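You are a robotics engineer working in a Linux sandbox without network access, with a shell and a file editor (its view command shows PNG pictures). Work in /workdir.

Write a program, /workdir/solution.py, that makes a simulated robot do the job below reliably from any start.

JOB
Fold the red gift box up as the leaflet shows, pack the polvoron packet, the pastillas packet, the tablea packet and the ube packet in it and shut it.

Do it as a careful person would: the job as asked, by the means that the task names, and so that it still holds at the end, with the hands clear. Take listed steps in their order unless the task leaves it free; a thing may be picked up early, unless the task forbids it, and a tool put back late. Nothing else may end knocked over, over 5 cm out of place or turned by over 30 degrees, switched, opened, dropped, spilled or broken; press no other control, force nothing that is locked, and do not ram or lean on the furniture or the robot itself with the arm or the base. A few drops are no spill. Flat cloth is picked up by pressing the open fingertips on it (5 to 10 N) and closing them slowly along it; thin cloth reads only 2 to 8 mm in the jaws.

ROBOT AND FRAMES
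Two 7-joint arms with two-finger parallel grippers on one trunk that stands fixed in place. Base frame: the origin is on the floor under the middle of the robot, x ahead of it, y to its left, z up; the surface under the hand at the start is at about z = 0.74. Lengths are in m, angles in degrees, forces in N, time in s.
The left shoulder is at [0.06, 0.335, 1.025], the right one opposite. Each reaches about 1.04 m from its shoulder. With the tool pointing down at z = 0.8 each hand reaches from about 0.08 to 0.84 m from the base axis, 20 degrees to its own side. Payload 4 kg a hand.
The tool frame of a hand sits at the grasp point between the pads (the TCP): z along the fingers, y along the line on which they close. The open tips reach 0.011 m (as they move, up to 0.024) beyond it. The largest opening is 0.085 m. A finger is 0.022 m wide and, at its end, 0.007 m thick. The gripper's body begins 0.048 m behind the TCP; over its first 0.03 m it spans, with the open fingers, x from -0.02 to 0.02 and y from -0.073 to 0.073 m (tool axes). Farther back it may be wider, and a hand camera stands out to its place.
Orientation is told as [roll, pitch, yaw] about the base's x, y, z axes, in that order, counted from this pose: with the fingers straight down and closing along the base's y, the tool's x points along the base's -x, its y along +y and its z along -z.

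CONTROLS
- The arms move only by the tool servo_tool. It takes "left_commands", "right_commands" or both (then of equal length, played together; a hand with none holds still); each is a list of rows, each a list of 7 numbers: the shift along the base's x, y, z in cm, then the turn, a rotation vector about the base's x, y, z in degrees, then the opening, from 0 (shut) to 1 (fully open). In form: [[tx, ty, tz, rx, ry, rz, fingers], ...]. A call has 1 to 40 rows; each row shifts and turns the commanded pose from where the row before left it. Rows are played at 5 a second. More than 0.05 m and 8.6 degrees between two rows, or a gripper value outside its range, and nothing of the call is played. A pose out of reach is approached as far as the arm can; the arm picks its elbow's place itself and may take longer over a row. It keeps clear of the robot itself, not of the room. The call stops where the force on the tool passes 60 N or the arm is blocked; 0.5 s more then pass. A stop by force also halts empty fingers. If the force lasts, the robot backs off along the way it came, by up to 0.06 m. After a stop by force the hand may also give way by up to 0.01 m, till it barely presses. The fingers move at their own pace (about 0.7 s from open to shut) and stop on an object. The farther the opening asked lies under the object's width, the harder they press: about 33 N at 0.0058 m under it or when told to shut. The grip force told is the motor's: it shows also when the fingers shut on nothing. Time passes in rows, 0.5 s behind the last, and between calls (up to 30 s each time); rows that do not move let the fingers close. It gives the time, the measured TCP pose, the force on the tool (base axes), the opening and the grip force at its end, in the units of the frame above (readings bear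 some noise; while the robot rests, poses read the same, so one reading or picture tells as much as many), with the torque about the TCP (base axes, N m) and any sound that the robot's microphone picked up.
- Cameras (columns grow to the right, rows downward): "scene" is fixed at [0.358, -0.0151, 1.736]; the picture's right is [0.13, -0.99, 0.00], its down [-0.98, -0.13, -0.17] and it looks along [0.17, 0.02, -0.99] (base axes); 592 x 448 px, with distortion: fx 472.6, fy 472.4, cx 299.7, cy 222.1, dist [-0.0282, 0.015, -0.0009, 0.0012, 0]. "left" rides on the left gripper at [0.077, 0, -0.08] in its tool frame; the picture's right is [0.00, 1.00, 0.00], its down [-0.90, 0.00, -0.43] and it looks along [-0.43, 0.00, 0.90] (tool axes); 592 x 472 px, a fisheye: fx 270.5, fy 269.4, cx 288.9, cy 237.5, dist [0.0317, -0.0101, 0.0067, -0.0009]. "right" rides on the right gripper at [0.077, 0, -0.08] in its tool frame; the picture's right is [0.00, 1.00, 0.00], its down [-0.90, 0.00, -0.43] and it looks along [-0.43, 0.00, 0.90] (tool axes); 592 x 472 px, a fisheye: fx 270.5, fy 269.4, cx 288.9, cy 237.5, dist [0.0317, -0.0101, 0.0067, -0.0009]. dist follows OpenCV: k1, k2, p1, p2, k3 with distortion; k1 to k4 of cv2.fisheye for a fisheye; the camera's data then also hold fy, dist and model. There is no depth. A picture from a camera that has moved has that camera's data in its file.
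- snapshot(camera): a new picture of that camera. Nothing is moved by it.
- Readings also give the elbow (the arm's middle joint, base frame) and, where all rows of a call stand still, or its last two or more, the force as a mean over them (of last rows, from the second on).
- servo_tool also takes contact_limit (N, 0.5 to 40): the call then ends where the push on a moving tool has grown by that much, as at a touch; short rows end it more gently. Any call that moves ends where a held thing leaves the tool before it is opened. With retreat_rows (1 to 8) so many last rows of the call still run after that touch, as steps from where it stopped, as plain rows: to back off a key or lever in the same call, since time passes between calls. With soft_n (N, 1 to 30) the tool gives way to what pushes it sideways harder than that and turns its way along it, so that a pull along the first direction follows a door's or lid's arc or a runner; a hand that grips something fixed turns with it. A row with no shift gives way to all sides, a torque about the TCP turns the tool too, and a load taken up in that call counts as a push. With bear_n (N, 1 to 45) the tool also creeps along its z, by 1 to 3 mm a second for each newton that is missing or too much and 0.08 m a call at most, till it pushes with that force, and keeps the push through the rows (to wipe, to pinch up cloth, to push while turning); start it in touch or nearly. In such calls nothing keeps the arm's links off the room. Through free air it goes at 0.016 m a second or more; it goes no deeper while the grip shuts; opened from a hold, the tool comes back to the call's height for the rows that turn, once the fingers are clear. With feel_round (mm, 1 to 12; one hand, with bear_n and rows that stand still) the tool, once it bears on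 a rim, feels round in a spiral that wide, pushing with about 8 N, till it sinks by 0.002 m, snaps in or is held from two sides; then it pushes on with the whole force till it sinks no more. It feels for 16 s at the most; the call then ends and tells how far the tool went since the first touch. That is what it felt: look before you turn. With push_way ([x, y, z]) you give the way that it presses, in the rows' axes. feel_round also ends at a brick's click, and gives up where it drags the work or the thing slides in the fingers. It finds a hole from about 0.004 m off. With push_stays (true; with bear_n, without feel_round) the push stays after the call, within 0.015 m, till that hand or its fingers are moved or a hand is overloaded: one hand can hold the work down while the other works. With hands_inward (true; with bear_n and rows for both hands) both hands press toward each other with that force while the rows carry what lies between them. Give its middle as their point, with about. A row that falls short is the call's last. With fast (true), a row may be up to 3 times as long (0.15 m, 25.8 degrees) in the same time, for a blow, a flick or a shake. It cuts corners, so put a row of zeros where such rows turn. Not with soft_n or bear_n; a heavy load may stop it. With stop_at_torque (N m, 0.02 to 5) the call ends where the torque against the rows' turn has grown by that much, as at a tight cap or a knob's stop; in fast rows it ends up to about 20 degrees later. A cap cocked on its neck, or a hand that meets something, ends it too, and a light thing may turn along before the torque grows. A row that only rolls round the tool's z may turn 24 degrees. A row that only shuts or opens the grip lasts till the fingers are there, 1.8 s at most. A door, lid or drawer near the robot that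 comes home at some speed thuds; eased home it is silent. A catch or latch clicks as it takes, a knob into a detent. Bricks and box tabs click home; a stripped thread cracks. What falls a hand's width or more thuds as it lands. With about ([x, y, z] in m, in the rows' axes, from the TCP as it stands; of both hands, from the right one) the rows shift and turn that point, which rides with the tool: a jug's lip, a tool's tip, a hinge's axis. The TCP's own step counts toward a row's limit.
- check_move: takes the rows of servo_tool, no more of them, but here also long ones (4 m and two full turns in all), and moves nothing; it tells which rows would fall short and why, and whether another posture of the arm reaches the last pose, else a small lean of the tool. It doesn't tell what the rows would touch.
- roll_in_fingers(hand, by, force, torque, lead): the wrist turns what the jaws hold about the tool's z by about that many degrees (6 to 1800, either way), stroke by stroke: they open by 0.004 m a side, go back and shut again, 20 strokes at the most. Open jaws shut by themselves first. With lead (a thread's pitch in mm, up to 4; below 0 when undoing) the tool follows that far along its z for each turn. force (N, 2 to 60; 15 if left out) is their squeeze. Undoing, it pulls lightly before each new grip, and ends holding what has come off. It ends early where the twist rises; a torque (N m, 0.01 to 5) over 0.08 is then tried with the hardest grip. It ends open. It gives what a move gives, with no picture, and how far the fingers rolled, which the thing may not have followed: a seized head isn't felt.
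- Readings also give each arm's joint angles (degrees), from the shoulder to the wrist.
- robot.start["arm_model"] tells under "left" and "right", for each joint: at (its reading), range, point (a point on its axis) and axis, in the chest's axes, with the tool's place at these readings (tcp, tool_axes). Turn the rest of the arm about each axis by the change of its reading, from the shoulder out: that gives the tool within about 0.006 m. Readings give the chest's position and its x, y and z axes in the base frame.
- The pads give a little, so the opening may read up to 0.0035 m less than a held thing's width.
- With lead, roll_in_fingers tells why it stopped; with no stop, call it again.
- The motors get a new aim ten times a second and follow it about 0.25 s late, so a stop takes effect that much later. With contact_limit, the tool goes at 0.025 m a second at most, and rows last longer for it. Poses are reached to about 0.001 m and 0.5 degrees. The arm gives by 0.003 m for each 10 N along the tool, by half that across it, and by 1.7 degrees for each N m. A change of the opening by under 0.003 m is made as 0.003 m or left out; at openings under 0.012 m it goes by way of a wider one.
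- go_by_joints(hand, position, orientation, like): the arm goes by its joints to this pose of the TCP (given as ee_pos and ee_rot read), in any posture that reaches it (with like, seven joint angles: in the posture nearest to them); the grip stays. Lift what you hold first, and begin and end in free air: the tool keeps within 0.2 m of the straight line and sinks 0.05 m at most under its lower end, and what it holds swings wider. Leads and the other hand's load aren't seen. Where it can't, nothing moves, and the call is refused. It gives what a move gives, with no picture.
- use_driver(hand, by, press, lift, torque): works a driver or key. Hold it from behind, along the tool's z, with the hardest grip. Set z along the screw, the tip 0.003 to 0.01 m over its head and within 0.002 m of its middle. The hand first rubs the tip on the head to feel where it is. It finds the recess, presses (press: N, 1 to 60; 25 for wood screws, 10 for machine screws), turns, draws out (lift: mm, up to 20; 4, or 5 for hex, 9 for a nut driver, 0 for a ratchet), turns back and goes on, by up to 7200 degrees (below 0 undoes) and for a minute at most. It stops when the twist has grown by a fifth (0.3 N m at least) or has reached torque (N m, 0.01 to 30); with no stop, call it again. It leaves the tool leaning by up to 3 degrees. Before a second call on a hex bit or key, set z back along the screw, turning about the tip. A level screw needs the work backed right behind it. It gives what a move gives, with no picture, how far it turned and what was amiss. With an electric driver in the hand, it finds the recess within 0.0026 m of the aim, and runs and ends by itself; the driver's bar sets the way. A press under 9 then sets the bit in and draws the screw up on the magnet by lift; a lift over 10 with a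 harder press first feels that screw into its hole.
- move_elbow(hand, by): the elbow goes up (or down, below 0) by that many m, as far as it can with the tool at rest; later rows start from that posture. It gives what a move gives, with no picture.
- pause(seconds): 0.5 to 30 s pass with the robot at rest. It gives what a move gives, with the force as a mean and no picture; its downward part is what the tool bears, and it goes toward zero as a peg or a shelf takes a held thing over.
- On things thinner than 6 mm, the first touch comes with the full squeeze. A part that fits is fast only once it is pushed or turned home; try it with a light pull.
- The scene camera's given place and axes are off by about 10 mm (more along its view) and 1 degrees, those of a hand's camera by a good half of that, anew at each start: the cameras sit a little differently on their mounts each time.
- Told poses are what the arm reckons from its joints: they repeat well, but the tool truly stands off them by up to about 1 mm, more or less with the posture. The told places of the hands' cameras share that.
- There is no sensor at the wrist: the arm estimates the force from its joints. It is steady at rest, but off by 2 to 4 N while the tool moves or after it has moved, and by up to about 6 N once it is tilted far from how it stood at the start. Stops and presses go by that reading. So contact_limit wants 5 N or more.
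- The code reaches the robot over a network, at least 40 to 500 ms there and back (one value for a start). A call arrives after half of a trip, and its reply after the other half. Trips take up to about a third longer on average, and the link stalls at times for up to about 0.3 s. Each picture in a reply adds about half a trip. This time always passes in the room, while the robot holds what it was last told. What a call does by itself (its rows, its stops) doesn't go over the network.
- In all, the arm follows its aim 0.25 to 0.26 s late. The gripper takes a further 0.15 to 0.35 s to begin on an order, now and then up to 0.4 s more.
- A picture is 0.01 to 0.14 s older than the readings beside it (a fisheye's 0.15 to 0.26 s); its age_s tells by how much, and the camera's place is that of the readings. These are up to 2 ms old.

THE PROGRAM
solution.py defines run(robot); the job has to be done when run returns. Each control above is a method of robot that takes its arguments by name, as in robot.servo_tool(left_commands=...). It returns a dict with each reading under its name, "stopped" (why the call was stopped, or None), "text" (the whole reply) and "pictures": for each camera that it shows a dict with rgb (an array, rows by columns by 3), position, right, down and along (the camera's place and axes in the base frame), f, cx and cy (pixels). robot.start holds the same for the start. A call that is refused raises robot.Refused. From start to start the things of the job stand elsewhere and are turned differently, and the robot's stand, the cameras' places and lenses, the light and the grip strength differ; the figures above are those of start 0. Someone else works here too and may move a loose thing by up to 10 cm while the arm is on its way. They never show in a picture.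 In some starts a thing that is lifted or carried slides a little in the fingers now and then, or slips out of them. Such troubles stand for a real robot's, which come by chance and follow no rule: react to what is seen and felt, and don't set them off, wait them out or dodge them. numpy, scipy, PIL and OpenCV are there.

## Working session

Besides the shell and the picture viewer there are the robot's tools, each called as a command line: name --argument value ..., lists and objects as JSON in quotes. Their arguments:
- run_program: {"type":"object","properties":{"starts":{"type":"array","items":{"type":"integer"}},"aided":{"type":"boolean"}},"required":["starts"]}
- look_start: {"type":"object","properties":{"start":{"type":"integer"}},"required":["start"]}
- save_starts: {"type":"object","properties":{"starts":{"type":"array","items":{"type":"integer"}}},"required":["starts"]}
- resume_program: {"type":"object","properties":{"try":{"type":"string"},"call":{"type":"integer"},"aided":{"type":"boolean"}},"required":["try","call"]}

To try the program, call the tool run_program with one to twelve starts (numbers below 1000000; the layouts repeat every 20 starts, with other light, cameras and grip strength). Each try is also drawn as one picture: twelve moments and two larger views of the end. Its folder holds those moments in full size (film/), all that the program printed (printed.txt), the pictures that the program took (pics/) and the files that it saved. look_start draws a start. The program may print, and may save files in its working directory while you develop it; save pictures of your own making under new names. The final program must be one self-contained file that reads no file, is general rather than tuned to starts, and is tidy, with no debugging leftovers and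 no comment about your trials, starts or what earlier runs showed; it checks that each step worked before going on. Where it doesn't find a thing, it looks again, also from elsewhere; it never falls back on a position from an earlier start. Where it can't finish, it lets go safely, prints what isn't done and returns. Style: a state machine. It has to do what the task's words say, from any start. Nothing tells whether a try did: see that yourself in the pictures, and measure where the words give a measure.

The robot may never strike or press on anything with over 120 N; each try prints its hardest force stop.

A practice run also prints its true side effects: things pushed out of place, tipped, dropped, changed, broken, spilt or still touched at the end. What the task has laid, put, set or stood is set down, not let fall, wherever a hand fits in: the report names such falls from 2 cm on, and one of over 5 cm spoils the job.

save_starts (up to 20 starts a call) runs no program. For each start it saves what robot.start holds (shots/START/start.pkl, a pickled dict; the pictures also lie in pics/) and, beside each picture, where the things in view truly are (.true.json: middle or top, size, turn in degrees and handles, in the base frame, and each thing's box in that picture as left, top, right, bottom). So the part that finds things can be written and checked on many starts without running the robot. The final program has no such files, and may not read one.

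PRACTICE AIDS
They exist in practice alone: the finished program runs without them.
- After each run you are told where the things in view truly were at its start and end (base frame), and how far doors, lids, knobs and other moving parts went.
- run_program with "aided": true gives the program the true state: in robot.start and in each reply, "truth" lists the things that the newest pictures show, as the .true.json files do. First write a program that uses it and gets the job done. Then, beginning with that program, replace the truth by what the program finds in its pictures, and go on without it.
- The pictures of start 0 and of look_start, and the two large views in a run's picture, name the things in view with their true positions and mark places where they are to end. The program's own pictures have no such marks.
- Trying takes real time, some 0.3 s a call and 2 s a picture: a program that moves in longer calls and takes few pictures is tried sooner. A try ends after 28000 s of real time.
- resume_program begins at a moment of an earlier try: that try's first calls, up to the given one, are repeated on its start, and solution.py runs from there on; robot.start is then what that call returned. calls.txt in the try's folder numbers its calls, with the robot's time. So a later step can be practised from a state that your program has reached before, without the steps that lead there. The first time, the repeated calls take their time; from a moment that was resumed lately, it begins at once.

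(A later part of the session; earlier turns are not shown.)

run_program --starts '[64,65,66,67,68,69,70,71,72,73,74,75]' --aided true

```text
start 64: the program ran to its end; ended at 752 s after 354 calls; force stops 0; side effects: none; picture: runs/090_start64/film.png
truly, at the start (base frame, m): red gift box middle [0.444, -0.114, 0.741], turned -95.0 degrees; polvoron packet middle [0.424, 0.207, 0.751], turned -91.0 degrees; red gift box inside top [0.448, -0.114, 0.743], turned -95.0 degrees; pastillas packet middle [0.575, 0.189, 0.75], turned -76.0 degrees; tablea packet middle [0.426, -0.402, 0.752], turned -113.0 degrees; ube packet middle [0.576, -0.42, 0.749], turned -92.0 degrees; red gift box right back ear middle [0.524, -0.237, 0.741], turned to 0.0 degrees (shut 90.0, open 0.0); red gift box right inner wall middle [0.428, -0.307, 0.741], turned to 0.0 degrees (shut 90.0, open 0.0); red gift box left inner wall middle [0.46, 0.08, 0.741], turned to 0.0 degrees (shut 90.0, open 0.0); red gift box right wall top middle [0.431, -0.273, 0.741], turned to 0.0 degrees (shut 90.0, open 0.0); red gift box left wall top middle [0.457, 0.045, 0.741], turned to 0.0 degrees (shut 90.0, open 0.0); red gift box right lid wing middle [0.615, -0.233, 0.741], turned to 0.0 degrees (shut 90.0, open 0.0); red gift box left outer wall middle [0.454, 0.011, 0.741], turned to -0.0 degrees (shut 90.0, open 0.0); red gift box right outer wall middle [0.434, -0.238, 0.741], turned to -0.0 degrees (shut 90.0, open 0.0); red gift box left front ear middle [0.364, 0.009, 0.741], turned to -0.0 degrees (shut 90.0, open 0.0); red gift box left back ear middle [0.542, -0.005, 0.741], turned to 0.0 degrees (shut 90.0, open 0.0)
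truly, at the end (base frame, m): red gift box left wall top middle [0.48, 0.094, 0.805], turned to 85.9 degrees (shut 90.0, open 0.0); red gift box right wall top middle [0.481, -0.087, 0.804], turned to 91.5 degrees (shut 90.0, open 0.0); red gift box left outer wall middle [0.48, 0.097, 0.773], turned to 89.6 degrees (shut 90.0, open 0.0); red gift box right outer wall middle [0.481, -0.09, 0.773], turned to 89.6 degrees (shut 90.0, open 0.0); red gift box left lid wing middle [0.48, 0.085, 0.779], turned to 92.3 degrees (shut 90.0, open 0.0); red gift box left inner wall middle [0.48, 0.09, 0.774], turned to 93.4 degrees (shut 90.0, open 0.0); red gift box right lid wing middle [0.482, -0.078, 0.779], turned to 91.7 degrees (shut 90.0, open 0.0); red gift box right inner wall middle [0.481, -0.083, 0.773], turned to 87.8 degrees (shut 90.0, open 0.0); red gift box lid middle [0.481, 0.004, 0.802], turned to 91.3 degrees (shut 90.0, open 0.0); red gift box back wall middle [0.539, 0.004, 0.773], turned to 90.9 degrees (shut 90.0, open 0.0); red gift box tuck flap middle [0.424, 0.003, 0.772], turned to 88.2 degrees (shut 90.0, open 0.0); red gift box front wall middle [0.421, 0.003, 0.773], turned to 89.4 degrees (shut 90.0, open 0.0); box leaflet middle [0.908, -0.104, 0.873], turned -90.0 degrees
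truly, parts that move: red gift box right back ear turns from 90 (shut) to 0 (open) degrees: 0 at the start, -32.7 to 156.9 on the way, 89.5 at the end; red gift box right inner wall turns from 90 (shut) to 0 (open) degrees: 0 at the start, 0 to 99.1 on the way, 87.8 at the end; red gift box left inner wall turns from 90 (shut) to 0 (open) degrees: 0 at the start, 0 to 110.4 on the way, 93.4 at the end; red gift box right wall top turns from 90 (shut) to 0 (open) degrees: 0 at the start, 0 to 98.4 on the way, 91.5 at the end; red gift box left wall top turns from 90 (shut) to 0 (open) degrees: 0 at the start, 0 to 98.5 on the way, 85.9 at the end; red gift box right lid wing turns from 90 (shut) to 0 (open) degrees: 0 at the start, -1.7 to 171.8 on the way, 91.7 at the end; red gift box left outer wall turns from 90 (shut) to 0 (open) degrees: -0 at the start, -0 to 90.4 on the way, 89.6 at the end; red gift box right outer wall turns from 90 (shut) to 0 (open) degrees: -0 at the start, -0 to 90.4 on the way, 89.6 at the end
The box is folded, packed and shut.

start 65: the program ran to its end; ended at 709 s after 338 calls; force stops 0; side effects: none; picture: runs/090_start65/film.png
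truly, at the start (base frame, m): red gift box middle [0.528, 0.028, 0.741], turned -120.0 degrees; polvoron packet middle [0.529, 0.338, 0.751], turned -84.0 degrees; red gift box inside top [0.532, 0.026, 0.743], turned -120.0 degrees; pastillas packet middle [0.621, 0.348, 0.75], turned -102.0 degrees; tablea packet middle [0.512, -0.257, 0.752], turned -76.0 degrees; ube packet middle [0.659, -0.282, 0.749], turned -98.0 degrees; red gift box left front ear middle [0.508, 0.173, 0.741], turned to -0.0 degrees (shut 90.0, open 0.0); red gift box left wall top middle [0.607, 0.167, 0.741], turned to 0.0 degrees (shut 90.0, open 0.0); red gift box left inner wall middle [0.624, 0.197, 0.741], turned to 0.0 degrees (shut 90.0, open 0.0); red gift box left outer wall middle [0.59, 0.136, 0.741], turned to -0.0 degrees (shut 90.0, open 0.0); red gift box right back ear middle [0.548, -0.117, 0.741], turned to 0.0 degrees (shut 90.0, open 0.0); red gift box right outer wall middle [0.466, -0.081, 0.741], turned to -0.0 degrees (shut 90.0, open 0.0); red gift box right wall top middle [0.449, -0.111, 0.741], turned to 0.0 degrees (shut 90.0, open 0.0); red gift box right inner wall middle [0.432, -0.141, 0.741], turned to 0.0 degrees (shut 90.0, open 0.0); red gift box front wall middle [0.45, 0.072, 0.741], turned to 0.0 degrees (shut 90.0, open 0.0); red gift box right lid wing middle [0.633, -0.153, 0.741], turned to 0.0 degrees (shut 90.0, open 0.0)
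truly, at the end (base frame, m): red gift box left wall top middle [0.49, 0.091, 0.805], turned to 88.5 degrees (shut 90.0, open 0.0); red gift box right wall top middle [0.491, -0.089, 0.805], turned to 89.1 degrees (shut 90.0, open 0.0); red gift box left outer wall middle [0.49, 0.095, 0.773], turned to 89.6 degrees (shut 90.0, open 0.0); red gift box right outer wall middle [0.491, -0.092, 0.773], turned to 89.6 degrees (shut 90.0, open 0.0); red gift box left lid wing middle [0.491, 0.083, 0.779], turned to 91.1 degrees (shut 90.0, open 0.0); red gift box right lid wing middle [0.492, -0.08, 0.779], turned to 91.3 degrees (shut 90.0, open 0.0); red gift box left inner wall middle [0.49, 0.087, 0.774], turned to 90.9 degrees (shut 90.0, open 0.0); red gift box right inner wall middle [0.491, -0.085, 0.774], turned to 90.2 degrees (shut 90.0, open 0.0); red gift box lid middle [0.491, 0.001, 0.802], turned to 91.5 degrees (shut 90.0, open 0.0); red gift box back wall middle [0.549, 0.001, 0.773], turned to 90.7 degrees (shut 90.0, open 0.0); red gift box tuck flap middle [0.434, 0.001, 0.772], turned to 88.1 degrees (shut 90.0, open 0.0); red gift box front wall middle [0.431, 0.001, 0.773], turned to 89.7 degrees (shut 90.0, open 0.0)
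truly, parts that move: red gift box left front ear turns from 90 (shut) to 0 (open) degrees: -0 at the start, -0 to 162.5 on the way, 89.5 at the end; red gift box left wall top turns from 90 (shut) to 0 (open) degrees: 0 at the start, -0.1 to 98.3 on the way, 88.5 at the end; red gift box left inner wall turns from 90 (shut) to 0 (open) degrees: 0 at the start, 0 to 110.3 on the way, 90.9 at the end; red gift box left outer wall turns from 90 (shut) to 0 (open) degrees: -0 at the start, -0 to 90.4 on the way, 89.6 at the end; red gift box right back ear turns from 90 (shut) to 0 (open) degrees: 0 at the start, -12.2 to 159.2 on the way, 89.5 at the end; red gift box right outer wall turns from 90 (shut) to 0 (open) degrees: -0 at the start, -0 to 90.4 on the way, 89.6 at the end; red gift box right wall top turns from 90 (shut) to 0 (open) degrees: 0 at the start, 0 to 99.2 on the way, 89.1 at the end; red gift box right inner wall turns from 90 (shut) to 0 (open) degrees: 0 at the start, 0 to 110.4 on the way, 90.2 at the end
The box is folded, packed and shut.

start 66: the program did not end by itself; ended at 429 s after 205 calls; force stops 0; side effects: gift box is still touched; gift box left front ear is still touched; gift box left back ear is still touched; gift box right side is still touched; gift box right inner is still touched; picture: runs/090_start66/film.png
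truly, at the start (base frame, m): red gift box middle [0.534, -0.063, 0.741], turned -71.0 degrees; polvoron packet middle [0.523, 0.215, 0.751], turned -93.0 degrees; red gift box inside top [0.538, -0.061, 0.743], turned -71.0 degrees; pastillas packet middle [0.631, 0.227, 0.75], turned -77.0 degrees; tablea packet middle [0.49, -0.368, 0.752], turned -122.0 degrees; ube packet middle [0.602, -0.356, 0.749], turned -96.0 degrees; red gift box left inner wall middle [0.471, 0.121, 0.741], turned to 0.0 degrees (shut 90.0, open 0.0); red gift box left wall top middle [0.482, 0.088, 0.741], turned to 0.0 degrees (shut 90.0, open 0.0); red gift box left back ear middle [0.581, 0.076, 0.741], turned to 0.0 degrees (shut 90.0, open 0.0); red gift box left outer wall middle [0.493, 0.055, 0.741], turned to -0.0 degrees (shut 90.0, open 0.0); red gift box left lid wing middle [0.67, 0.096, 0.741], turned to 0.0 degrees (shut 90.0, open 0.0); red gift box left front ear middle [0.412, 0.018, 0.741], turned to -0.0 degrees (shut 90.0, open 0.0); red gift box back wall middle [0.62, -0.033, 0.741], turned to -0.0 degrees (shut 90.0, open 0.0); red gift box right front ear middle [0.488, -0.202, 0.741], turned to -0.0 degrees (shut 90.0, open 0.0); red gift box right wall top middle [0.586, -0.214, 0.741], turned to 0.0 degrees (shut 90.0, open 0.0); red gift box lid middle [0.704, -0.004, 0.741], turned to -0.0 degrees (shut 90.0, open 0.0)
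truly, at the end (base frame, m): red gift box middle [0.489, -0.052, 0.746], turned -91.0 degrees; polvoron packet middle [0.523, 0.215, 0.751], turned -93.0 degrees; red gift box inside top [0.493, -0.052, 0.747], turned -91.0 degrees; pastillas packet middle [0.631, 0.227, 0.75], turned -77.0 degrees; tablea packet middle [0.49, -0.368, 0.752], turned -122.0 degrees; ube packet middle [0.602, -0.356, 0.749], turned -96.0 degrees; red gift box right outer wall middle [0.487, -0.145, 0.778], turned to 89.7 degrees (shut 90.0, open 0.0); red gift box right inner wall middle [0.487, -0.139, 0.78], turned to 99.7 degrees (shut 90.0, open 0.0); red gift box right back ear middle [0.52, -0.143, 0.777], turned to 89.5 degrees (shut 90.0, open 0.0); red gift box left front ear middle [0.459, 0.038, 0.775], turned to 91.8 degrees (shut 90.0, open 0.0); red gift box left back ear middle [0.524, 0.036, 0.774], turned to 91.7 degrees (shut 90.0, open 0.0); red gift box right front ear middle [0.455, -0.141, 0.777], turned to 89.5 degrees (shut 90.0, open 0.0); red gift box right wall top middle [0.487, -0.142, 0.81], turned to 80.7 degrees (shut 90.0, open 0.0); red gift box left outer wall middle [0.492, 0.073, 0.744], turned to 0.7 degrees (shut 90.0, open 0.0); red gift box left wall top middle [0.493, 0.107, 0.744], turned to 1.2 degrees (shut 90.0, open 0.0); red gift box front wall middle [0.431, -0.051, 0.777], turned to 90.4 degrees (shut 90.0, open 0.0)
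truly, parts that move: red gift box left inner wall turns from 90 (shut) to 0 (open) degrees: 0 at the start, 0 to 2.2 on the way, 1.3 at the end; red gift box left wall top turns from 90 (shut) to 0 (open) degrees: 0 at the start, 0 to 6.9 on the way, 1.2 at the end; red gift box left back ear turns from 90 (shut) to 0 (open) degrees: 0 at the start, -8.7 to 160 on the way, 91.7 at the end; red gift box left outer wall turns from 90 (shut) to 0 (open) degrees: -0 at the start, -0 to 5.6 on the way, 0.7 at the end; red gift box left lid wing turns from 90 (shut) to 0 (open) degrees: 0 at the start, -1 to 0.9 on the way, -1 at the end; red gift box left front ear turns from 90 (shut) to 0 (open) degrees: -0 at the start, -0 to 161.6 on the way, 91.8 at the end; red gift box back wall turns from 90 (shut) to 0 (open) degrees: -0 at the start, -1.1 to 145.8 on the way, 90.5 at the end; red gift box right front ear turns from 90 (shut) to 0 (open) degrees: -0 at the start, -0 to 164.3 on the way, 89.5 at the end
sides: the box is not where it was

start 67: the program ran to its end; ended at 749 s after 370 calls; force stops 0; side effects: none; picture: runs/090_start67/film.png
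truly, at the start (base frame, m): red gift box middle [0.511, -0.038, 0.741], turned -70.0 degrees; polvoron packet middle [0.496, 0.303, 0.751], turned -105.0 degrees; red gift box inside top [0.515, -0.036, 0.743], turned -70.0 degrees; pastillas packet middle [0.647, 0.299, 0.75], turned -88.0 degrees; tablea packet middle [0.495, -0.328, 0.752], turned -54.0 degrees; ube packet middle [0.648, -0.307, 0.749], turned -89.0 degrees; red gift box right inner wall middle [0.577, -0.22, 0.741], turned to 0.0 degrees (shut 90.0, open 0.0); red gift box right wall top middle [0.565, -0.188, 0.741], turned to 0.0 degrees (shut 90.0, open 0.0); red gift box right front ear middle [0.467, -0.177, 0.741], turned to -0.0 degrees (shut 90.0, open 0.0); red gift box right outer wall middle [0.554, -0.155, 0.741], turned to -0.0 degrees (shut 90.0, open 0.0); red gift box left back ear middle [0.555, 0.102, 0.741], turned to 0.0 degrees (shut 90.0, open 0.0); red gift box left wall top middle [0.456, 0.112, 0.741], turned to 0.0 degrees (shut 90.0, open 0.0); red gift box left inner wall middle [0.444, 0.145, 0.741], turned to 0.0 degrees (shut 90.0, open 0.0); red gift box left outer wall middle [0.468, 0.08, 0.741], turned to -0.0 degrees (shut 90.0, open 0.0); red gift box left lid wing middle [0.644, 0.123, 0.741], turned to 0.0 degrees (shut 90.0, open 0.0); red gift box right back ear middle [0.634, -0.116, 0.741], turned to 0.0 degrees (shut 90.0, open 0.0)
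truly, at the end (base frame, m): red gift box right wall top middle [0.475, -0.085, 0.805], turned to 86.6 degrees (shut 90.0, open 0.0); red gift box left wall top middle [0.471, 0.096, 0.805], turned to 86.5 degrees (shut 90.0, open 0.0); red gift box right outer wall middle [0.475, -0.088, 0.773], turned to 89.6 degrees (shut 90.0, open 0.0); red gift box left outer wall middle [0.471, 0.099, 0.773], turned to 89.6 degrees (shut 90.0, open 0.0); red gift box right lid wing middle [0.475, -0.076, 0.779], turned to 91.5 degrees (shut 90.0, open 0.0); red gift box left lid wing middle [0.472, 0.087, 0.779], turned to 91.1 degrees (shut 90.0, open 0.0); red gift box right inner wall middle [0.475, -0.081, 0.774], turned to 92.7 degrees (shut 90.0, open 0.0); red gift box left inner wall middle [0.471, 0.092, 0.774], turned to 92.8 degrees (shut 90.0, open 0.0); red gift box lid middle [0.473, 0.006, 0.802], turned to 91.1 degrees (shut 90.0, open 0.0); red gift box back wall middle [0.531, 0.007, 0.773], turned to 91.1 degrees (shut 90.0, open 0.0); red gift box tuck flap middle [0.416, 0.004, 0.772], turned to 88.5 degrees (shut 90.0, open 0.0); red gift box front wall middle [0.413, 0.004, 0.773], turned to 89.2 degrees (shut 90.0, open 0.0)
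truly, parts that move: red gift box right inner wall turns from 90 (shut) to 0 (open) degrees: 0 at the start, 0 to 109.5 on the way, 92.7 at the end; red gift box right wall top turns from 90 (shut) to 0 (open) degrees: 0 at the start, 0 to 98.6 on the way, 86.6 at the end; red gift box right front ear turns from 90 (shut) to 0 (open) degrees: -0 at the start, -0 to 164.3 on the way, 89.5 at the end; red gift box right outer wall turns from 90 (shut) to 0 (open) degrees: -0 at the start, -0 to 90.4 on the way, 89.6 at the end; red gift box left back ear turns from 90 (shut) to 0 (open) degrees: 0 at the start, -12.7 to 159.5 on the way, 89.5 at the end; red gift box left wall top turns from 90 (shut) to 0 (open) degrees: 0 at the start, 0 to 95.4 on the way, 86.5 at the end; red gift box left inner wall turns from 90 (shut) to 0 (open) degrees: 0 at the start, 0 to 101.7 on the way, 92.8 at the end; red gift box left outer wall turns from 90 (shut) to 0 (open) degrees: -0 at the start, -0 to 90.4 on the way, 89.6 at the end
pack: the packet is not in the fingers
The box is folded, packed and shut.

start 68: the program ran to its end; ended at 690 s after 339 calls; force stops 0; side effects: none; picture: runs/090_start68/film.png
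truly, at the start (base frame, m): red gift box middle [0.485, -0.081, 0.741], turned -80.0 degrees; polvoron packet middle [0.447, 0.241, 0.751], turned -118.0 degrees; red gift box inside top [0.489, -0.08, 0.743], turned -80.0 degrees; pastillas packet middle [0.568, 0.211, 0.75], turned -94.0 degrees; tablea packet middle [0.443, -0.353, 0.752], turned -104.0 degrees; ube packet middle [0.563, -0.381, 0.749], turned -69.0 degrees; red gift box left inner wall middle [0.45, 0.11, 0.741], turned to 0.0 degrees (shut 90.0, open 0.0); red gift box left wall top middle [0.456, 0.076, 0.741], turned to 0.0 degrees (shut 90.0, open 0.0); red gift box left back ear middle [0.552, 0.049, 0.741], turned to 0.0 degrees (shut 90.0, open 0.0); red gift box left outer wall middle [0.463, 0.042, 0.741], turned to -0.0 degrees (shut 90.0, open 0.0); red gift box left lid wing middle [0.643, 0.055, 0.741], turned to 0.0 degrees (shut 90.0, open 0.0); red gift box left front ear middle [0.376, 0.017, 0.741], turned to -0.0 degrees (shut 90.0, open 0.0); red gift box back wall middle [0.574, -0.065, 0.741], turned to -0.0 degrees (shut 90.0, open 0.0); red gift box right inner wall middle [0.52, -0.272, 0.741], turned to 0.0 degrees (shut 90.0, open 0.0); red gift box right wall top middle [0.514, -0.238, 0.741], turned to 0.0 degrees (shut 90.0, open 0.0); red gift box lid middle [0.662, -0.049, 0.741], turned to -0.0 degrees (shut 90.0, open 0.0)
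truly, at the end (base frame, m): red gift box middle [0.475, 0.0, 0.741], turned -89.0 degrees; red gift box left wall top middle [0.473, 0.09, 0.805], turned to 88.3 degrees (shut 90.0, open 0.0); red gift box right wall top middle [0.476, -0.09, 0.805], turned to 89.6 degrees (shut 90.0, open 0.0); red gift box right outer wall middle [0.476, -0.094, 0.773], turned to 89.6 degrees (shut 90.0, open 0.0); red gift box left outer wall middle [0.473, 0.093, 0.773], turned to 89.6 degrees (shut 90.0, open 0.0); red gift box left lid wing middle [0.474, 0.081, 0.779], turned to 92.2 degrees (shut 90.0, open 0.0); red gift box right lid wing middle [0.476, -0.081, 0.779], turned to 92.3 degrees (shut 90.0, open 0.0); red gift box left inner wall middle [0.473, 0.086, 0.774], turned to 91.1 degrees (shut 90.0, open 0.0); red gift box right inner wall middle [0.476, -0.087, 0.774], turned to 89.7 degrees (shut 90.0, open 0.0); red gift box lid middle [0.475, 0.0, 0.802], turned to 91.3 degrees (shut 90.0, open 0.0); red gift box back wall middle [0.533, 0.001, 0.773], turned to 91.0 degrees (shut 90.0, open 0.0); red gift box front wall middle [0.415, -0.001, 0.773], turned to 89.4 degrees (shut 90.0, open 0.0); box leaflet middle [0.893, -0.086, 0.873], turned -89.0 degrees
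truly, parts that move: red gift box left inner wall turns from 90 (shut) to 0 (open) degrees: 0 at the start, 0 to 100.9 on the way, 91.1 at the end; red gift box left wall top turns from 90 (shut) to 0 (open) degrees: 0 at the start, -0.1 to 98.7 on the way, 88.3 at the end; red gift box left back ear turns from 90 (shut) to 0 (open) degrees: 0 at the start, -13.9 to 158.2 on the way, 89.5 at the end; red gift box left outer wall turns from 90 (shut) to 0 (open) degrees: -0 at the start, -0 to 90.4 on the way, 89.6 at the end; red gift box left lid wing turns from 90 (shut) to 0 (open) degrees: 0 at the start, -0.6 to 171.4 on the way, 92.2 at the end; red gift box left front ear turns from 90 (shut) to 0 (open) degrees: -0 at the start, -0 to 164.3 on the way, 89.5 at the end; red gift box back wall turns from 90 (shut) to 0 (open) degrees: -0 at the start, -0.7 to 149 on the way, 91 at the end; red gift box right inner wall turns from 90 (shut) to 0 (open) degrees: 0 at the start, 0 to 100.4 on the way, 89.7 at the end
The box is folded, packed and shut.

start 69: the program ran to its end; ended at 736 s after 333 calls; force stops 0; side effects: none; picture: runs/090_start69/film.png
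truly, at the start (base frame, m): red gift box middle [0.433, 0.035, 0.741], turned -105.0 degrees; polvoron packet middle [0.463, 0.344, 0.751], turned -96.0 degrees; red gift box inside top [0.437, 0.034, 0.743], turned -105.0 degrees; pastillas packet middle [0.591, 0.296, 0.75], turned -116.0 degrees; tablea packet middle [0.444, -0.277, 0.752], turned -122.0 degrees; ube packet middle [0.556, -0.255, 0.749], turned -78.0 degrees; red gift box left inner wall middle [0.482, 0.223, 0.741], turned to 0.0 degrees (shut 90.0, open 0.0); red gift box left wall top middle [0.474, 0.19, 0.741], turned to 0.0 degrees (shut 90.0, open 0.0); red gift box left outer wall middle [0.465, 0.156, 0.741], turned to -0.0 degrees (shut 90.0, open 0.0); red gift box left front ear middle [0.376, 0.17, 0.741], turned to -0.0 degrees (shut 90.0, open 0.0); red gift box right inner wall middle [0.384, -0.153, 0.741], turned to 0.0 degrees (shut 90.0, open 0.0); red gift box right wall top middle [0.393, -0.12, 0.741], turned to 0.0 degrees (shut 90.0, open 0.0); red gift box right outer wall middle [0.402, -0.086, 0.741], turned to -0.0 degrees (shut 90.0, open 0.0); red gift box right back ear middle [0.49, -0.1, 0.741], turned to 0.0 degrees (shut 90.0, open 0.0); red gift box left back ear middle [0.549, 0.125, 0.741], turned to 0.0 degrees (shut 90.0, open 0.0); red gift box right front ear middle [0.318, -0.055, 0.741], turned to -0.0 degrees (shut 90.0, open 0.0)
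truly, at the end (base frame, m): red gift box left wall top middle [0.493, 0.092, 0.805], turned to 88.4 degrees (shut 90.0, open 0.0); red gift box right wall top middle [0.491, -0.088, 0.805], turned to 88.0 degrees (shut 90.0, open 0.0); red gift box left outer wall middle [0.493, 0.095, 0.773], turned to 89.6 degrees (shut 90.0, open 0.0); red gift box right outer wall middle [0.491, -0.092, 0.773], turned to 89.6 degrees (shut 90.0, open 0.0); red gift box left lid wing middle [0.494, 0.083, 0.779], turned to 91.7 degrees (shut 90.0, open 0.0); red gift box left inner wall middle [0.493, 0.088, 0.774], turned to 90.9 degrees (shut 90.0, open 0.0); red gift box right lid wing middle [0.492, -0.079, 0.779], turned to 93.2 degrees (shut 90.0, open 0.0); red gift box right inner wall middle [0.491, -0.085, 0.774], turned to 91.3 degrees (shut 90.0, open 0.0); red gift box lid middle [0.493, 0.002, 0.802], turned to 91.2 degrees (shut 90.0, open 0.0); red gift box back wall middle [0.551, 0.001, 0.773], turned to 91.1 degrees (shut 90.0, open 0.0); red gift box tuck flap middle [0.436, 0.002, 0.772], turned to 88.4 degrees (shut 90.0, open 0.0); red gift box front wall middle [0.433, 0.002, 0.773], turned to 89.3 degrees (shut 90.0, open 0.0); box leaflet middle [0.88, 0.032, 0.873], turned -80.0 degrees
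truly, parts that move: red gift box left inner wall turns from 90 (shut) to 0 (open) degrees: 0 at the start, 0 to 108.7 on the way, 90.9 at the end; red gift box left wall top turns from 90 (shut) to 0 (open) degrees: 0 at the start, -0.1 to 98.6 on the way, 88.4 at the end; red gift box left outer wall turns from 90 (shut) to 0 (open) degrees: -0 at the start, -0 to 90.4 on the way, 89.6 at the end; red gift box left front ear turns from 90 (shut) to 0 (open) degrees: -0 at the start, -0 to 163.8 on the way, 89.5 at the end; red gift box right inner wall turns from 90 (shut) to 0 (open) degrees: 0 at the start, -0.1 to 109.3 on the way, 91.3 at the end; red gift box right wall top turns from 90 (shut) to 0 (open) degrees: 0 at the start, -0.1 to 98.8 on the way, 88 at the end; red gift box right outer wall turns from 90 (shut) to 0 (open) degrees: -0 at the start, -0 to 90.4 on the way, 89.6 at the end; red gift box right back ear turns from 90 (shut) to 0 (open) degrees: 0 at the start, -10.8 to 160.2 on the way, 89.5 at the end
The box is folded, packed and shut.

start 70: the program ran to its end; ended at 671 s after 338 calls; force stops 0; side effects: none; picture: runs/090_start70/film.png
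truly, at the start (base frame, m): red gift box middle [0.417, -0.008, 0.741], turned -120.0 degrees; polvoron packet middle [0.422, 0.264, 0.751], turned -91.0 degrees; red gift box inside top [0.421, -0.01, 0.743], turned -120.0 degrees; pastillas packet middle [0.535, 0.246, 0.75], turned -105.0 degrees; tablea packet middle [0.388, -0.314, 0.752], turned -80.0 degrees; ube packet middle [0.511, -0.325, 0.749], turned -77.0 degrees; red gift box right lid wing middle [0.519, -0.19, 0.741], turned to 0.0 degrees (shut 90.0, open 0.0); red gift box right back ear middle [0.435, -0.153, 0.741], turned to 0.0 degrees (shut 90.0, open 0.0); red gift box left outer wall middle [0.48, 0.1, 0.741], turned to -0.0 degrees (shut 90.0, open 0.0); red gift box left front ear middle [0.399, 0.137, 0.741], turned to -0.0 degrees (shut 90.0, open 0.0); red gift box left wall top middle [0.498, 0.13, 0.741], turned to 0.0 degrees (shut 90.0, open 0.0); red gift box lid middle [0.572, -0.098, 0.741], turned to -0.0 degrees (shut 90.0, open 0.0); red gift box left inner wall middle [0.515, 0.16, 0.741], turned to 0.0 degrees (shut 90.0, open 0.0); red gift box right wall top middle [0.336, -0.146, 0.741], turned to 0.0 degrees (shut 90.0, open 0.0); red gift box right inner wall middle [0.319, -0.175, 0.741], turned to 0.0 degrees (shut 90.0, open 0.0); red gift box right outer wall middle [0.354, -0.116, 0.741], turned to -0.0 degrees (shut 90.0, open 0.0)
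truly, at the end (base frame, m): red gift box left wall top middle [0.467, 0.095, 0.805], turned to 88.5 degrees (shut 90.0, open 0.0); red gift box right wall top middle [0.469, -0.086, 0.805], turned to 87.6 degrees (shut 90.0, open 0.0); red gift box left outer wall middle [0.467, 0.098, 0.773], turned to 89.6 degrees (shut 90.0, open 0.0); red gift box right outer wall middle [0.469, -0.089, 0.773], turned to 89.6 degrees (shut 90.0, open 0.0); red gift box right lid wing middle [0.469, -0.078, 0.779], turned to 89.6 degrees (shut 90.0, open 0.0); red gift box left lid wing middle [0.468, 0.086, 0.779], turned to 91.9 degrees (shut 90.0, open 0.0); red gift box left inner wall middle [0.467, 0.091, 0.774], turned to 90.8 degrees (shut 90.0, open 0.0); red gift box right inner wall middle [0.469, -0.082, 0.774], turned to 91.7 degrees (shut 90.0, open 0.0); red gift box lid middle [0.468, 0.005, 0.802], turned to 91.3 degrees (shut 90.0, open 0.0); red gift box back wall middle [0.526, 0.005, 0.773], turned to 91.0 degrees (shut 90.0, open 0.0); red gift box front wall middle [0.408, 0.004, 0.773], turned to 89.4 degrees (shut 90.0, open 0.0); box leaflet middle [0.849, 0.009, 0.873], turned -88.0 degrees
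truly, parts that move: red gift box right lid wing turns from 90 (shut) to 0 (open) degrees: 0 at the start, -1.6 to 171.8 on the way, 89.6 at the end; red gift box right back ear turns from 90 (shut) to 0 (open) degrees: 0 at the start, -30.9 to 156.4 on the way, 89.5 at the end; red gift box left outer wall turns from 90 (shut) to 0 (open) degrees: -0 at the start, -0 to 90.4 on the way, 89.6 at the end; red gift box left front ear turns from 90 (shut) to 0 (open) degrees: -0 at the start, -0.1 to 163.5 on the way, 89.5 at the end; red gift box left wall top turns from 90 (shut) to 0 (open) degrees: 0 at the start, 0 to 99.2 on the way, 88.5 at the end; red gift box lid turns from 90 (shut) to 0 (open) degrees: -0 at the start, -36.7 to 91.3 on the way, 91.3 at the end; red gift box left inner wall turns from 90 (shut) to 0 (open) degrees: 0 at the start, -0.1 to 100.2 on the way, 90.8 at the end; red gift box right wall top turns from 90 (shut) to 0 (open) degrees: 0 at the start, 0 to 98 on the way, 87.6 at the end
The box is folded, packed and shut.

start 71: the program ran to its end; ended at 814 s after 373 calls; force stops 0; side effects: none; picture: runs/090_start71/film.png
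truly, at the start (base frame, m): red gift box middle [0.429, -0.093, 0.741], turned -86.0 degrees; polvoron packet middle [0.377, 0.235, 0.751], turned -96.0 degrees; red gift box inside top [0.433, -0.093, 0.743], turned -86.0 degrees; pastillas packet middle [0.52, 0.2, 0.75], turned -90.0 degrees; tablea packet middle [0.404, -0.392, 0.752], turned -71.0 degrees; ube packet middle [0.533, -0.369, 0.749], turned -78.0 degrees; red gift box left back ear middle [0.51, 0.029, 0.741], turned to 0.0 degrees (shut 90.0, open 0.0); red gift box right inner wall middle [0.442, -0.287, 0.741], turned to 0.0 degrees (shut 90.0, open 0.0); red gift box left lid wing middle [0.601, 0.024, 0.741], turned to 0.0 degrees (shut 90.0, open 0.0); red gift box right wall top middle [0.44, -0.253, 0.741], turned to 0.0 degrees (shut 90.0, open 0.0); red gift box left wall top middle [0.418, 0.066, 0.741], turned to 0.0 degrees (shut 90.0, open 0.0); red gift box left inner wall middle [0.416, 0.101, 0.741], turned to 0.0 degrees (shut 90.0, open 0.0); red gift box left outer wall middle [0.42, 0.032, 0.741], turned to -0.0 degrees (shut 90.0, open 0.0); red gift box right back ear middle [0.526, -0.203, 0.741], turned to 0.0 degrees (shut 90.0, open 0.0); red gift box right outer wall middle [0.437, -0.218, 0.741], turned to -0.0 degrees (shut 90.0, open 0.0); red gift box back wall middle [0.519, -0.087, 0.741], turned to -0.0 degrees (shut 90.0, open 0.0)
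truly, at the end (base frame, m): red gift box left wall top middle [0.473, 0.089, 0.805], turned to 87.8 degrees (shut 90.0, open 0.0); red gift box right wall top middle [0.472, -0.091, 0.805], turned to 86.7 degrees (shut 90.0, open 0.0); red gift box left outer wall middle [0.473, 0.092, 0.773], turned to 89.6 degrees (shut 90.0, open 0.0); red gift box right outer wall middle [0.472, -0.095, 0.773], turned to 89.6 degrees (shut 90.0, open 0.0); red gift box left lid wing middle [0.473, 0.08, 0.779], turned to 92.3 degrees (shut 90.0, open 0.0); red gift box left inner wall middle [0.473, 0.085, 0.774], turned to 91.5 degrees (shut 90.0, open 0.0); red gift box right lid wing middle [0.473, -0.082, 0.779], turned to 93.0 degrees (shut 90.0, open 0.0); red gift box right inner wall middle [0.472, -0.088, 0.774], turned to 92.6 degrees (shut 90.0, open 0.0); red gift box lid middle [0.473, -0.001, 0.802], turned to 91.2 degrees (shut 90.0, open 0.0); red gift box back wall middle [0.531, -0.001, 0.773], turned to 91.0 degrees (shut 90.0, open 0.0); red gift box tuck flap middle [0.416, -0.001, 0.772], turned to 88.3 degrees (shut 90.0, open 0.0); red gift box front wall middle [0.413, -0.001, 0.773], turned to 89.3 degrees (shut 90.0, open 0.0); box leaflet middle [0.824, -0.041, 0.873], turned -81.0 degrees
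truly, parts that move: red gift box left back ear turns from 90 (shut) to 0 (open) degrees: 0 at the start, -11.5 to 158.1 on the way, 89.5 at the end; red gift box right inner wall turns from 90 (shut) to 0 (open) degrees: 0 at the start, 0 to 109.3 on the way, 92.6 at the end; red gift box left lid wing turns from 90 (shut) to 0 (open) degrees: 0 at the start, -1.1 to 172 on the way, 92.3 at the end; red gift box right wall top turns from 90 (shut) to 0 (open) degrees: 0 at the start, 0 to 98.6 on the way, 86.7 at the end; red gift box left wall top turns from 90 (shut) to 0 (open) degrees: 0 at the start, 0 to 99 on the way, 87.8 at the end; red gift box left inner wall turns from 90 (shut) to 0 (open) degrees: 0 at the start, 0 to 109.9 on the way, 91.5 at the end; red gift box left outer wall turns from 90 (shut) to 0 (open) degrees: -0 at the start, -0 to 90.4 on the way, 89.6 at the end; red gift box right back ear turns from 90 (shut) to 0 (open) degrees: 0 at the start, -32.6 to 156.1 on the way, 89.5 at the end
front: a pose was out of reach
The box is folded, packed and shut.

start 72: the program ran to its end; ended at 732 s after 351 calls; force stops 0; side effects: none; picture: runs/090_start72/film.png
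truly, at the start (base frame, m): red gift box middle [0.429, 0.022, 0.741], turned -61.0 degrees; polvoron packet middle [0.405, 0.324, 0.751], turned -89.0 degrees; red gift box inside top [0.433, 0.023, 0.743], turned -61.0 degrees; pastillas packet middle [0.547, 0.298, 0.75], turned -68.0 degrees; tablea packet middle [0.416, -0.26, 0.752], turned -84.0 degrees; ube packet middle [0.52, -0.262, 0.749], turned -93.0 degrees; red gift box right front ear middle [0.407, -0.123, 0.741], turned to -0.0 degrees (shut 90.0, open 0.0); red gift box left back ear middle [0.452, 0.166, 0.741], turned to 0.0 degrees (shut 90.0, open 0.0); red gift box right wall top middle [0.506, -0.119, 0.741], turned to 0.0 degrees (shut 90.0, open 0.0); red gift box right outer wall middle [0.489, -0.088, 0.741], turned to -0.0 degrees (shut 90.0, open 0.0); red gift box left outer wall middle [0.369, 0.131, 0.741], turned to -0.0 degrees (shut 90.0, open 0.0); red gift box left wall top middle [0.352, 0.162, 0.741], turned to 0.0 degrees (shut 90.0, open 0.0); red gift box right inner wall middle [0.523, -0.149, 0.741], turned to 0.0 degrees (shut 90.0, open 0.0); red gift box left inner wall middle [0.336, 0.192, 0.741], turned to 0.0 degrees (shut 90.0, open 0.0); red gift box left lid wing middle [0.536, 0.201, 0.741], turned to 0.0 degrees (shut 90.0, open 0.0); red gift box back wall middle [0.509, 0.065, 0.741], turned to -0.0 degrees (shut 90.0, open 0.0)
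truly, at the end (base frame, m): red gift box middle [0.476, -0.006, 0.741], turned -90.0 degrees; red gift box right wall top middle [0.476, -0.096, 0.805], turned to 86.5 degrees (shut 90.0, open 0.0); red gift box left wall top middle [0.476, 0.084, 0.805], turned to 87.6 degrees (shut 90.0, open 0.0); red gift box right outer wall middle [0.476, -0.099, 0.773], turned to 89.6 degrees (shut 90.0, open 0.0); red gift box left outer wall middle [0.476, 0.088, 0.773], turned to 89.6 degrees (shut 90.0, open 0.0); red gift box right lid wing middle [0.477, -0.087, 0.779], turned to 91.0 degrees (shut 90.0, open 0.0); red gift box right inner wall middle [0.476, -0.092, 0.774], turned to 92.9 degrees (shut 90.0, open 0.0); red gift box left lid wing middle [0.477, 0.076, 0.779], turned to 91.6 degrees (shut 90.0, open 0.0); red gift box left inner wall middle [0.476, 0.081, 0.774], turned to 91.7 degrees (shut 90.0, open 0.0); red gift box lid middle [0.477, -0.006, 0.802], turned to 91.5 degrees (shut 90.0, open 0.0); red gift box back wall middle [0.535, -0.006, 0.773], turned to 90.7 degrees (shut 90.0, open 0.0); red gift box front wall middle [0.417, -0.006, 0.773], turned to 89.7 degrees (shut 90.0, open 0.0); box leaflet middle [0.863, 0.0, 0.873], turned -94.0 degrees
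truly, parts that move: red gift box right front ear turns from 90 (shut) to 0 (open) degrees: -0 at the start, -0 to 163.4 on the way, 89.5 at the end; red gift box left back ear turns from 90 (shut) to 0 (open) degrees: 0 at the start, -32.1 to 155.5 on the way, 89.5 at the end; red gift box right wall top turns from 90 (shut) to 0 (open) degrees: 0 at the start, 0 to 98.8 on the way, 86.5 at the end; red gift box right outer wall turns from 90 (shut) to 0 (open) degrees: -0 at the start, -0 to 90.4 on the way, 89.6 at the end; red gift box left outer wall turns from 90 (shut) to 0 (open) degrees: -0 at the start, -0 to 90.4 on the way, 89.6 at the end; red gift box left wall top turns from 90 (shut) to 0 (open) degrees: 0 at the start, 0 to 97.3 on the way, 87.6 at the end; red gift box right inner wall turns from 90 (shut) to 0 (open) degrees: 0 at the start, 0 to 109.8 on the way, 92.9 at the end; red gift box left inner wall turns from 90 (shut) to 0 (open) degrees: 0 at the start, 0 to 110 on the way, 91.7 at the end
pack: the packet is not in the fingers
The box is folded, packed and shut.

start 73: the program ran to its end; ended at 724 s after 337 calls; force stops 0; side effects: none; picture: runs/090_start73/film.png
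truly, at the start (base frame, m): red gift box middle [0.485, 0.007, 0.741], turned -73.0 degrees; polvoron packet middle [0.427, 0.298, 0.751], turned -102.0 degrees; red gift box inside top [0.489, 0.008, 0.743], turned -73.0 degrees; pastillas packet middle [0.563, 0.249, 0.75], turned -120.0 degrees; tablea packet middle [0.451, -0.318, 0.752], turned -115.0 degrees; ube packet middle [0.607, -0.338, 0.749], turned -78.0 degrees; red gift box left inner wall middle [0.43, 0.193, 0.741], turned to 0.0 degrees (shut 90.0, open 0.0); red gift box left back ear middle [0.538, 0.143, 0.741], turned to 0.0 degrees (shut 90.0, open 0.0); red gift box left wall top middle [0.44, 0.16, 0.741], turned to 0.0 degrees (shut 90.0, open 0.0); red gift box left outer wall middle [0.45, 0.126, 0.741], turned to -0.0 degrees (shut 90.0, open 0.0); red gift box right front ear middle [0.433, -0.13, 0.741], turned to -0.0 degrees (shut 90.0, open 0.0); red gift box left lid wing middle [0.628, 0.159, 0.741], turned to 0.0 degrees (shut 90.0, open 0.0); red gift box right outer wall middle [0.521, -0.113, 0.741], turned to -0.0 degrees (shut 90.0, open 0.0); red gift box right wall top middle [0.531, -0.147, 0.741], turned to 0.0 degrees (shut 90.0, open 0.0); red gift box right inner wall middle [0.54, -0.18, 0.741], turned to 0.0 degrees (shut 90.0, open 0.0); red gift box left front ear middle [0.367, 0.093, 0.741], turned to -0.0 degrees (shut 90.0, open 0.0)
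truly, at the end (base frame, m): red gift box right wall top middle [0.49, -0.103, 0.805], turned to 90.0 degrees (shut 90.0, open 0.0); red gift box left wall top middle [0.485, 0.078, 0.805], turned to 87.5 degrees (shut 90.0, open 0.0); red gift box right outer wall middle [0.49, -0.106, 0.773], turned to 89.6 degrees (shut 90.0, open 0.0); red gift box left outer wall middle [0.485, 0.081, 0.773], turned to 89.6 degrees (shut 90.0, open 0.0); red gift box right lid wing middle [0.49, -0.093, 0.779], turned to 92.3 degrees (shut 90.0, open 0.0); red gift box right inner wall middle [0.489, -0.099, 0.774], turned to 89.4 degrees (shut 90.0, open 0.0); red gift box left lid wing middle [0.486, 0.069, 0.779], turned to 92.6 degrees (shut 90.0, open 0.0); red gift box left inner wall middle [0.485, 0.074, 0.774], turned to 91.8 degrees (shut 90.0, open 0.0); red gift box lid middle [0.488, -0.012, 0.802], turned to 91.4 degrees (shut 90.0, open 0.0); red gift box back wall middle [0.546, -0.011, 0.773], turned to 90.8 degrees (shut 90.0, open 0.0); red gift box tuck flap middle [0.431, -0.014, 0.772], turned to 88.1 degrees (shut 90.0, open 0.0); red gift box front wall middle [0.428, -0.014, 0.773], turned to 89.5 degrees (shut 90.0, open 0.0)
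truly, parts that move: red gift box left inner wall turns from 90 (shut) to 0 (open) degrees: 0 at the start, 0 to 110.2 on the way, 91.8 at the end; red gift box left back ear turns from 90 (shut) to 0 (open) degrees: 0 at the start, -32.7 to 156.4 on the way, 89.5 at the end; red gift box left wall top turns from 90 (shut) to 0 (open) degrees: 0 at the start, 0 to 98.3 on the way, 87.5 at the end; red gift box left outer wall turns from 90 (shut) to 0 (open) degrees: -0 at the start, -0 to 90.4 on the way, 89.6 at the end; red gift box right front ear turns from 90 (shut) to 0 (open) degrees: -0 at the start, -0.1 to 162.1 on the way, 89.5 at the end; red gift box left lid wing turns from 90 (shut) to 0 (open) degrees: 0 at the start, -1.5 to 172 on the way, 92.6 at the end; red gift box right outer wall turns from 90 (shut) to 0 (open) degrees: -0 at the start, -0 to 90.4 on the way, 89.6 at the end; red gift box right wall top turns from 90 (shut) to 0 (open) degrees: 0 at the start, 0 to 98.7 on the way, 90 at the end
The box is folded, packed and shut.

start 74: the program ran to its end; ended at 698 s after 355 calls; force stops 0; side effects: none; picture: runs/090_start74/film.png
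truly, at the start (base frame, m): red gift box middle [0.506, 0.009, 0.741], turned -81.0 degrees; polvoron packet middle [0.523, 0.308, 0.751], turned -90.0 degrees; red gift box inside top [0.51, 0.009, 0.743], turned -81.0 degrees; pastillas packet middle [0.651, 0.298, 0.75], turned -63.0 degrees; tablea packet middle [0.496, -0.282, 0.752], turned -84.0 degrees; ube packet middle [0.629, -0.246, 0.749], turned -93.0 degrees; red gift box left inner wall middle [0.475, 0.2, 0.741], turned to 0.0 degrees (shut 90.0, open 0.0); red gift box left wall top middle [0.481, 0.167, 0.741], turned to 0.0 degrees (shut 90.0, open 0.0); red gift box left outer wall middle [0.486, 0.132, 0.741], turned to -0.0 degrees (shut 90.0, open 0.0); red gift box left back ear middle [0.576, 0.138, 0.741], turned to 0.0 degrees (shut 90.0, open 0.0); red gift box left front ear middle [0.4, 0.109, 0.741], turned to -0.0 degrees (shut 90.0, open 0.0); red gift box left lid wing middle [0.667, 0.142, 0.741], turned to 0.0 degrees (shut 90.0, open 0.0); red gift box back wall middle [0.596, 0.024, 0.741], turned to -0.0 degrees (shut 90.0, open 0.0); red gift box front wall middle [0.417, -0.006, 0.741], turned to 0.0 degrees (shut 90.0, open 0.0); red gift box right front ear middle [0.437, -0.12, 0.741], turned to -0.0 degrees (shut 90.0, open 0.0); red gift box lid middle [0.684, 0.038, 0.741], turned to -0.0 degrees (shut 90.0, open 0.0)
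truly, at the end (base frame, m): red gift box middle [0.493, 0.0, 0.741], turned -89.0 degrees; red gift box left wall top middle [0.492, 0.09, 0.805], turned to 88.0 degrees (shut 90.0, open 0.0); red gift box right wall top middle [0.495, -0.09, 0.805], turned to 89.2 degrees (shut 90.0, open 0.0); red gift box left outer wall middle [0.492, 0.093, 0.773], turned to 89.6 degrees (shut 90.0, open 0.0); red gift box right outer wall middle [0.495, -0.094, 0.773], turned to 89.6 degrees (shut 90.0, open 0.0); red gift box left lid wing middle [0.493, 0.081, 0.779], turned to 92.5 degrees (shut 90.0, open 0.0); red gift box right lid wing middle [0.495, -0.081, 0.779], turned to 91.9 degrees (shut 90.0, open 0.0); red gift box left inner wall middle [0.492, 0.086, 0.774], turned to 91.3 degrees (shut 90.0, open 0.0); red gift box right inner wall middle [0.495, -0.087, 0.774], turned to 90.1 degrees (shut 90.0, open 0.0); red gift box lid middle [0.494, 0.0, 0.802], turned to 91.2 degrees (shut 90.0, open 0.0); red gift box back wall middle [0.552, 0.001, 0.773], turned to 91.1 degrees (shut 90.0, open 0.0); red gift box tuck flap middle [0.437, -0.001, 0.772], turned to 88.4 degrees (shut 90.0, open 0.0); red gift box front wall middle [0.434, -0.001, 0.773], turned to 89.3 degrees (shut 90.0, open 0.0)
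truly, parts that move: red gift box left inner wall turns from 90 (shut) to 0 (open) degrees: 0 at the start, -0.1 to 104.5 on the way, 91.3 at the end; red gift box left wall top turns from 90 (shut) to 0 (open) degrees: 0 at the start, -0.1 to 98.3 on the way, 88 at the end; red gift box left outer wall turns from 90 (shut) to 0 (open) degrees: -0 at the start, -0 to 90.4 on the way, 89.6 at the end; red gift box left back ear turns from 90 (shut) to 0 (open) degrees: 0 at the start, -33.1 to 157 on the way, 89.5 at the end; red gift box left front ear turns from 90 (shut) to 0 (open) degrees: -0 at the start, -0 to 166.4 on the way, 89.5 at the end; red gift box left lid wing turns from 90 (shut) to 0 (open) degrees: 0 at the start, -1.7 to 172 on the way, 92.5 at the end; red gift box back wall turns from 90 (shut) to 0 (open) degrees: -0 at the start, -0.6 to 148.3 on the way, 91.1 at the end; red gift box front wall turns from 90 (shut) to 0 (open) degrees: 0 at the start, 0 to 128.7 on the way, 89.3 at the end
pack: the packet is not in the fingers
The box is folded, packed and shut.

start 75: the program ran to its end; ended at 793 s after 374 calls; force stops 0; side effects: none; picture: runs/090_start75/film.png
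truly, at the start (base frame, m): red gift box middle [0.446, -0.004, 0.741], turned -51.0 degrees; polvoron packet middle [0.454, 0.28, 0.751], turned -105.0 degrees; red gift box inside top [0.449, -0.001, 0.743], turned -51.0 degrees; pastillas packet middle [0.594, 0.296, 0.75], turned -82.0 degrees; tablea packet middle [0.47, -0.318, 0.752], turned -95.0 degrees; ube packet middle [0.572, -0.293, 0.749], turned -99.0 degrees; red gift box left lid wing middle [0.521, 0.191, 0.741], turned to 0.0 degrees (shut 90.0, open 0.0); red gift box left back ear middle [0.443, 0.143, 0.741], turned to 0.0 degrees (shut 90.0, open 0.0); red gift box right front ear middle [0.449, -0.15, 0.741], turned to -0.0 degrees (shut 90.0, open 0.0); red gift box right inner wall middle [0.568, -0.155, 0.741], turned to 0.0 degrees (shut 90.0, open 0.0); red gift box right wall top middle [0.546, -0.128, 0.741], turned to 0.0 degrees (shut 90.0, open 0.0); red gift box lid middle [0.586, 0.109, 0.741], turned to -0.0 degrees (shut 90.0, open 0.0); red gift box right outer wall middle [0.524, -0.101, 0.741], turned to -0.0 degrees (shut 90.0, open 0.0); red gift box tuck flap middle [0.652, 0.162, 0.741], turned to -0.0 degrees (shut 90.0, open 0.0); red gift box left wall top middle [0.346, 0.121, 0.741], turned to 0.0 degrees (shut 90.0, open 0.0); red gift box left inner wall middle [0.325, 0.148, 0.741], turned to 0.0 degrees (shut 90.0, open 0.0)
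truly, at the end (base frame, m): red gift box left wall top middle [0.472, 0.093, 0.805], turned to 86.3 degrees (shut 90.0, open 0.0); red gift box right wall top middle [0.472, -0.087, 0.805], turned to 89.2 degrees (shut 90.0, open 0.0); red gift box left outer wall middle [0.472, 0.096, 0.773], turned to 89.6 degrees (shut 90.0, open 0.0); red gift box left lid wing middle [0.472, 0.084, 0.779], turned to 92.4 degrees (shut 90.0, open 0.0); red gift box left inner wall middle [0.472, 0.089, 0.774], turned to 93.0 degrees (shut 90.0, open 0.0); red gift box right outer wall middle [0.472, -0.091, 0.773], turned to 89.6 degrees (shut 90.0, open 0.0); red gift box right lid wing middle [0.472, -0.078, 0.779], turned to 92.5 degrees (shut 90.0, open 0.0); red gift box right inner wall middle [0.472, -0.083, 0.774], turned to 90.2 degrees (shut 90.0, open 0.0); red gift box lid middle [0.472, 0.003, 0.802], turned to 91.3 degrees (shut 90.0, open 0.0); red gift box back wall middle [0.53, 0.003, 0.773], turned to 90.9 degrees (shut 90.0, open 0.0); red gift box tuck flap middle [0.415, 0.003, 0.772], turned to 88.2 degrees (shut 90.0, open 0.0); red gift box front wall middle [0.412, 0.003, 0.773], turned to 89.4 degrees (shut 90.0, open 0.0)
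truly, parts that move: red gift box left lid wing turns from 90 (shut) to 0 (open) degrees: 0 at the start, -0.9 to 172 on the way, 92.4 at the end; red gift box left back ear turns from 90 (shut) to 0 (open) degrees: 0 at the start, -11.9 to 159.9 on the way, 89.5 at the end; red gift box right front ear turns from 90 (shut) to 0 (open) degrees: -0 at the start, -0 to 162.3 on the way, 89.5 at the end; red gift box right inner wall turns from 90 (shut) to 0 (open) degrees: 0 at the start, 0 to 101.5 on the way, 90.2 at the end; red gift box right wall top turns from 90 (shut) to 0 (open) degrees: 0 at the start, 0 to 97.9 on the way, 89.2 at the end; red gift box lid turns from 90 (shut) to 0 (open) degrees: -0 at the start, -42 to 91.4 on the way, 91.3 at the end; red gift box right outer wall turns from 90 (shut) to 0 (open) degrees: -0 at the start, -0 to 90.4 on the way, 89.6 at the end; red gift box tuck flap turns from 90 (shut) to 0 (open) degrees: -0 at the start, -0 to 115.3 on the way, 88.2 at the end
pack: the packet is not in the fingers
The box is folded, packed and shut.
```

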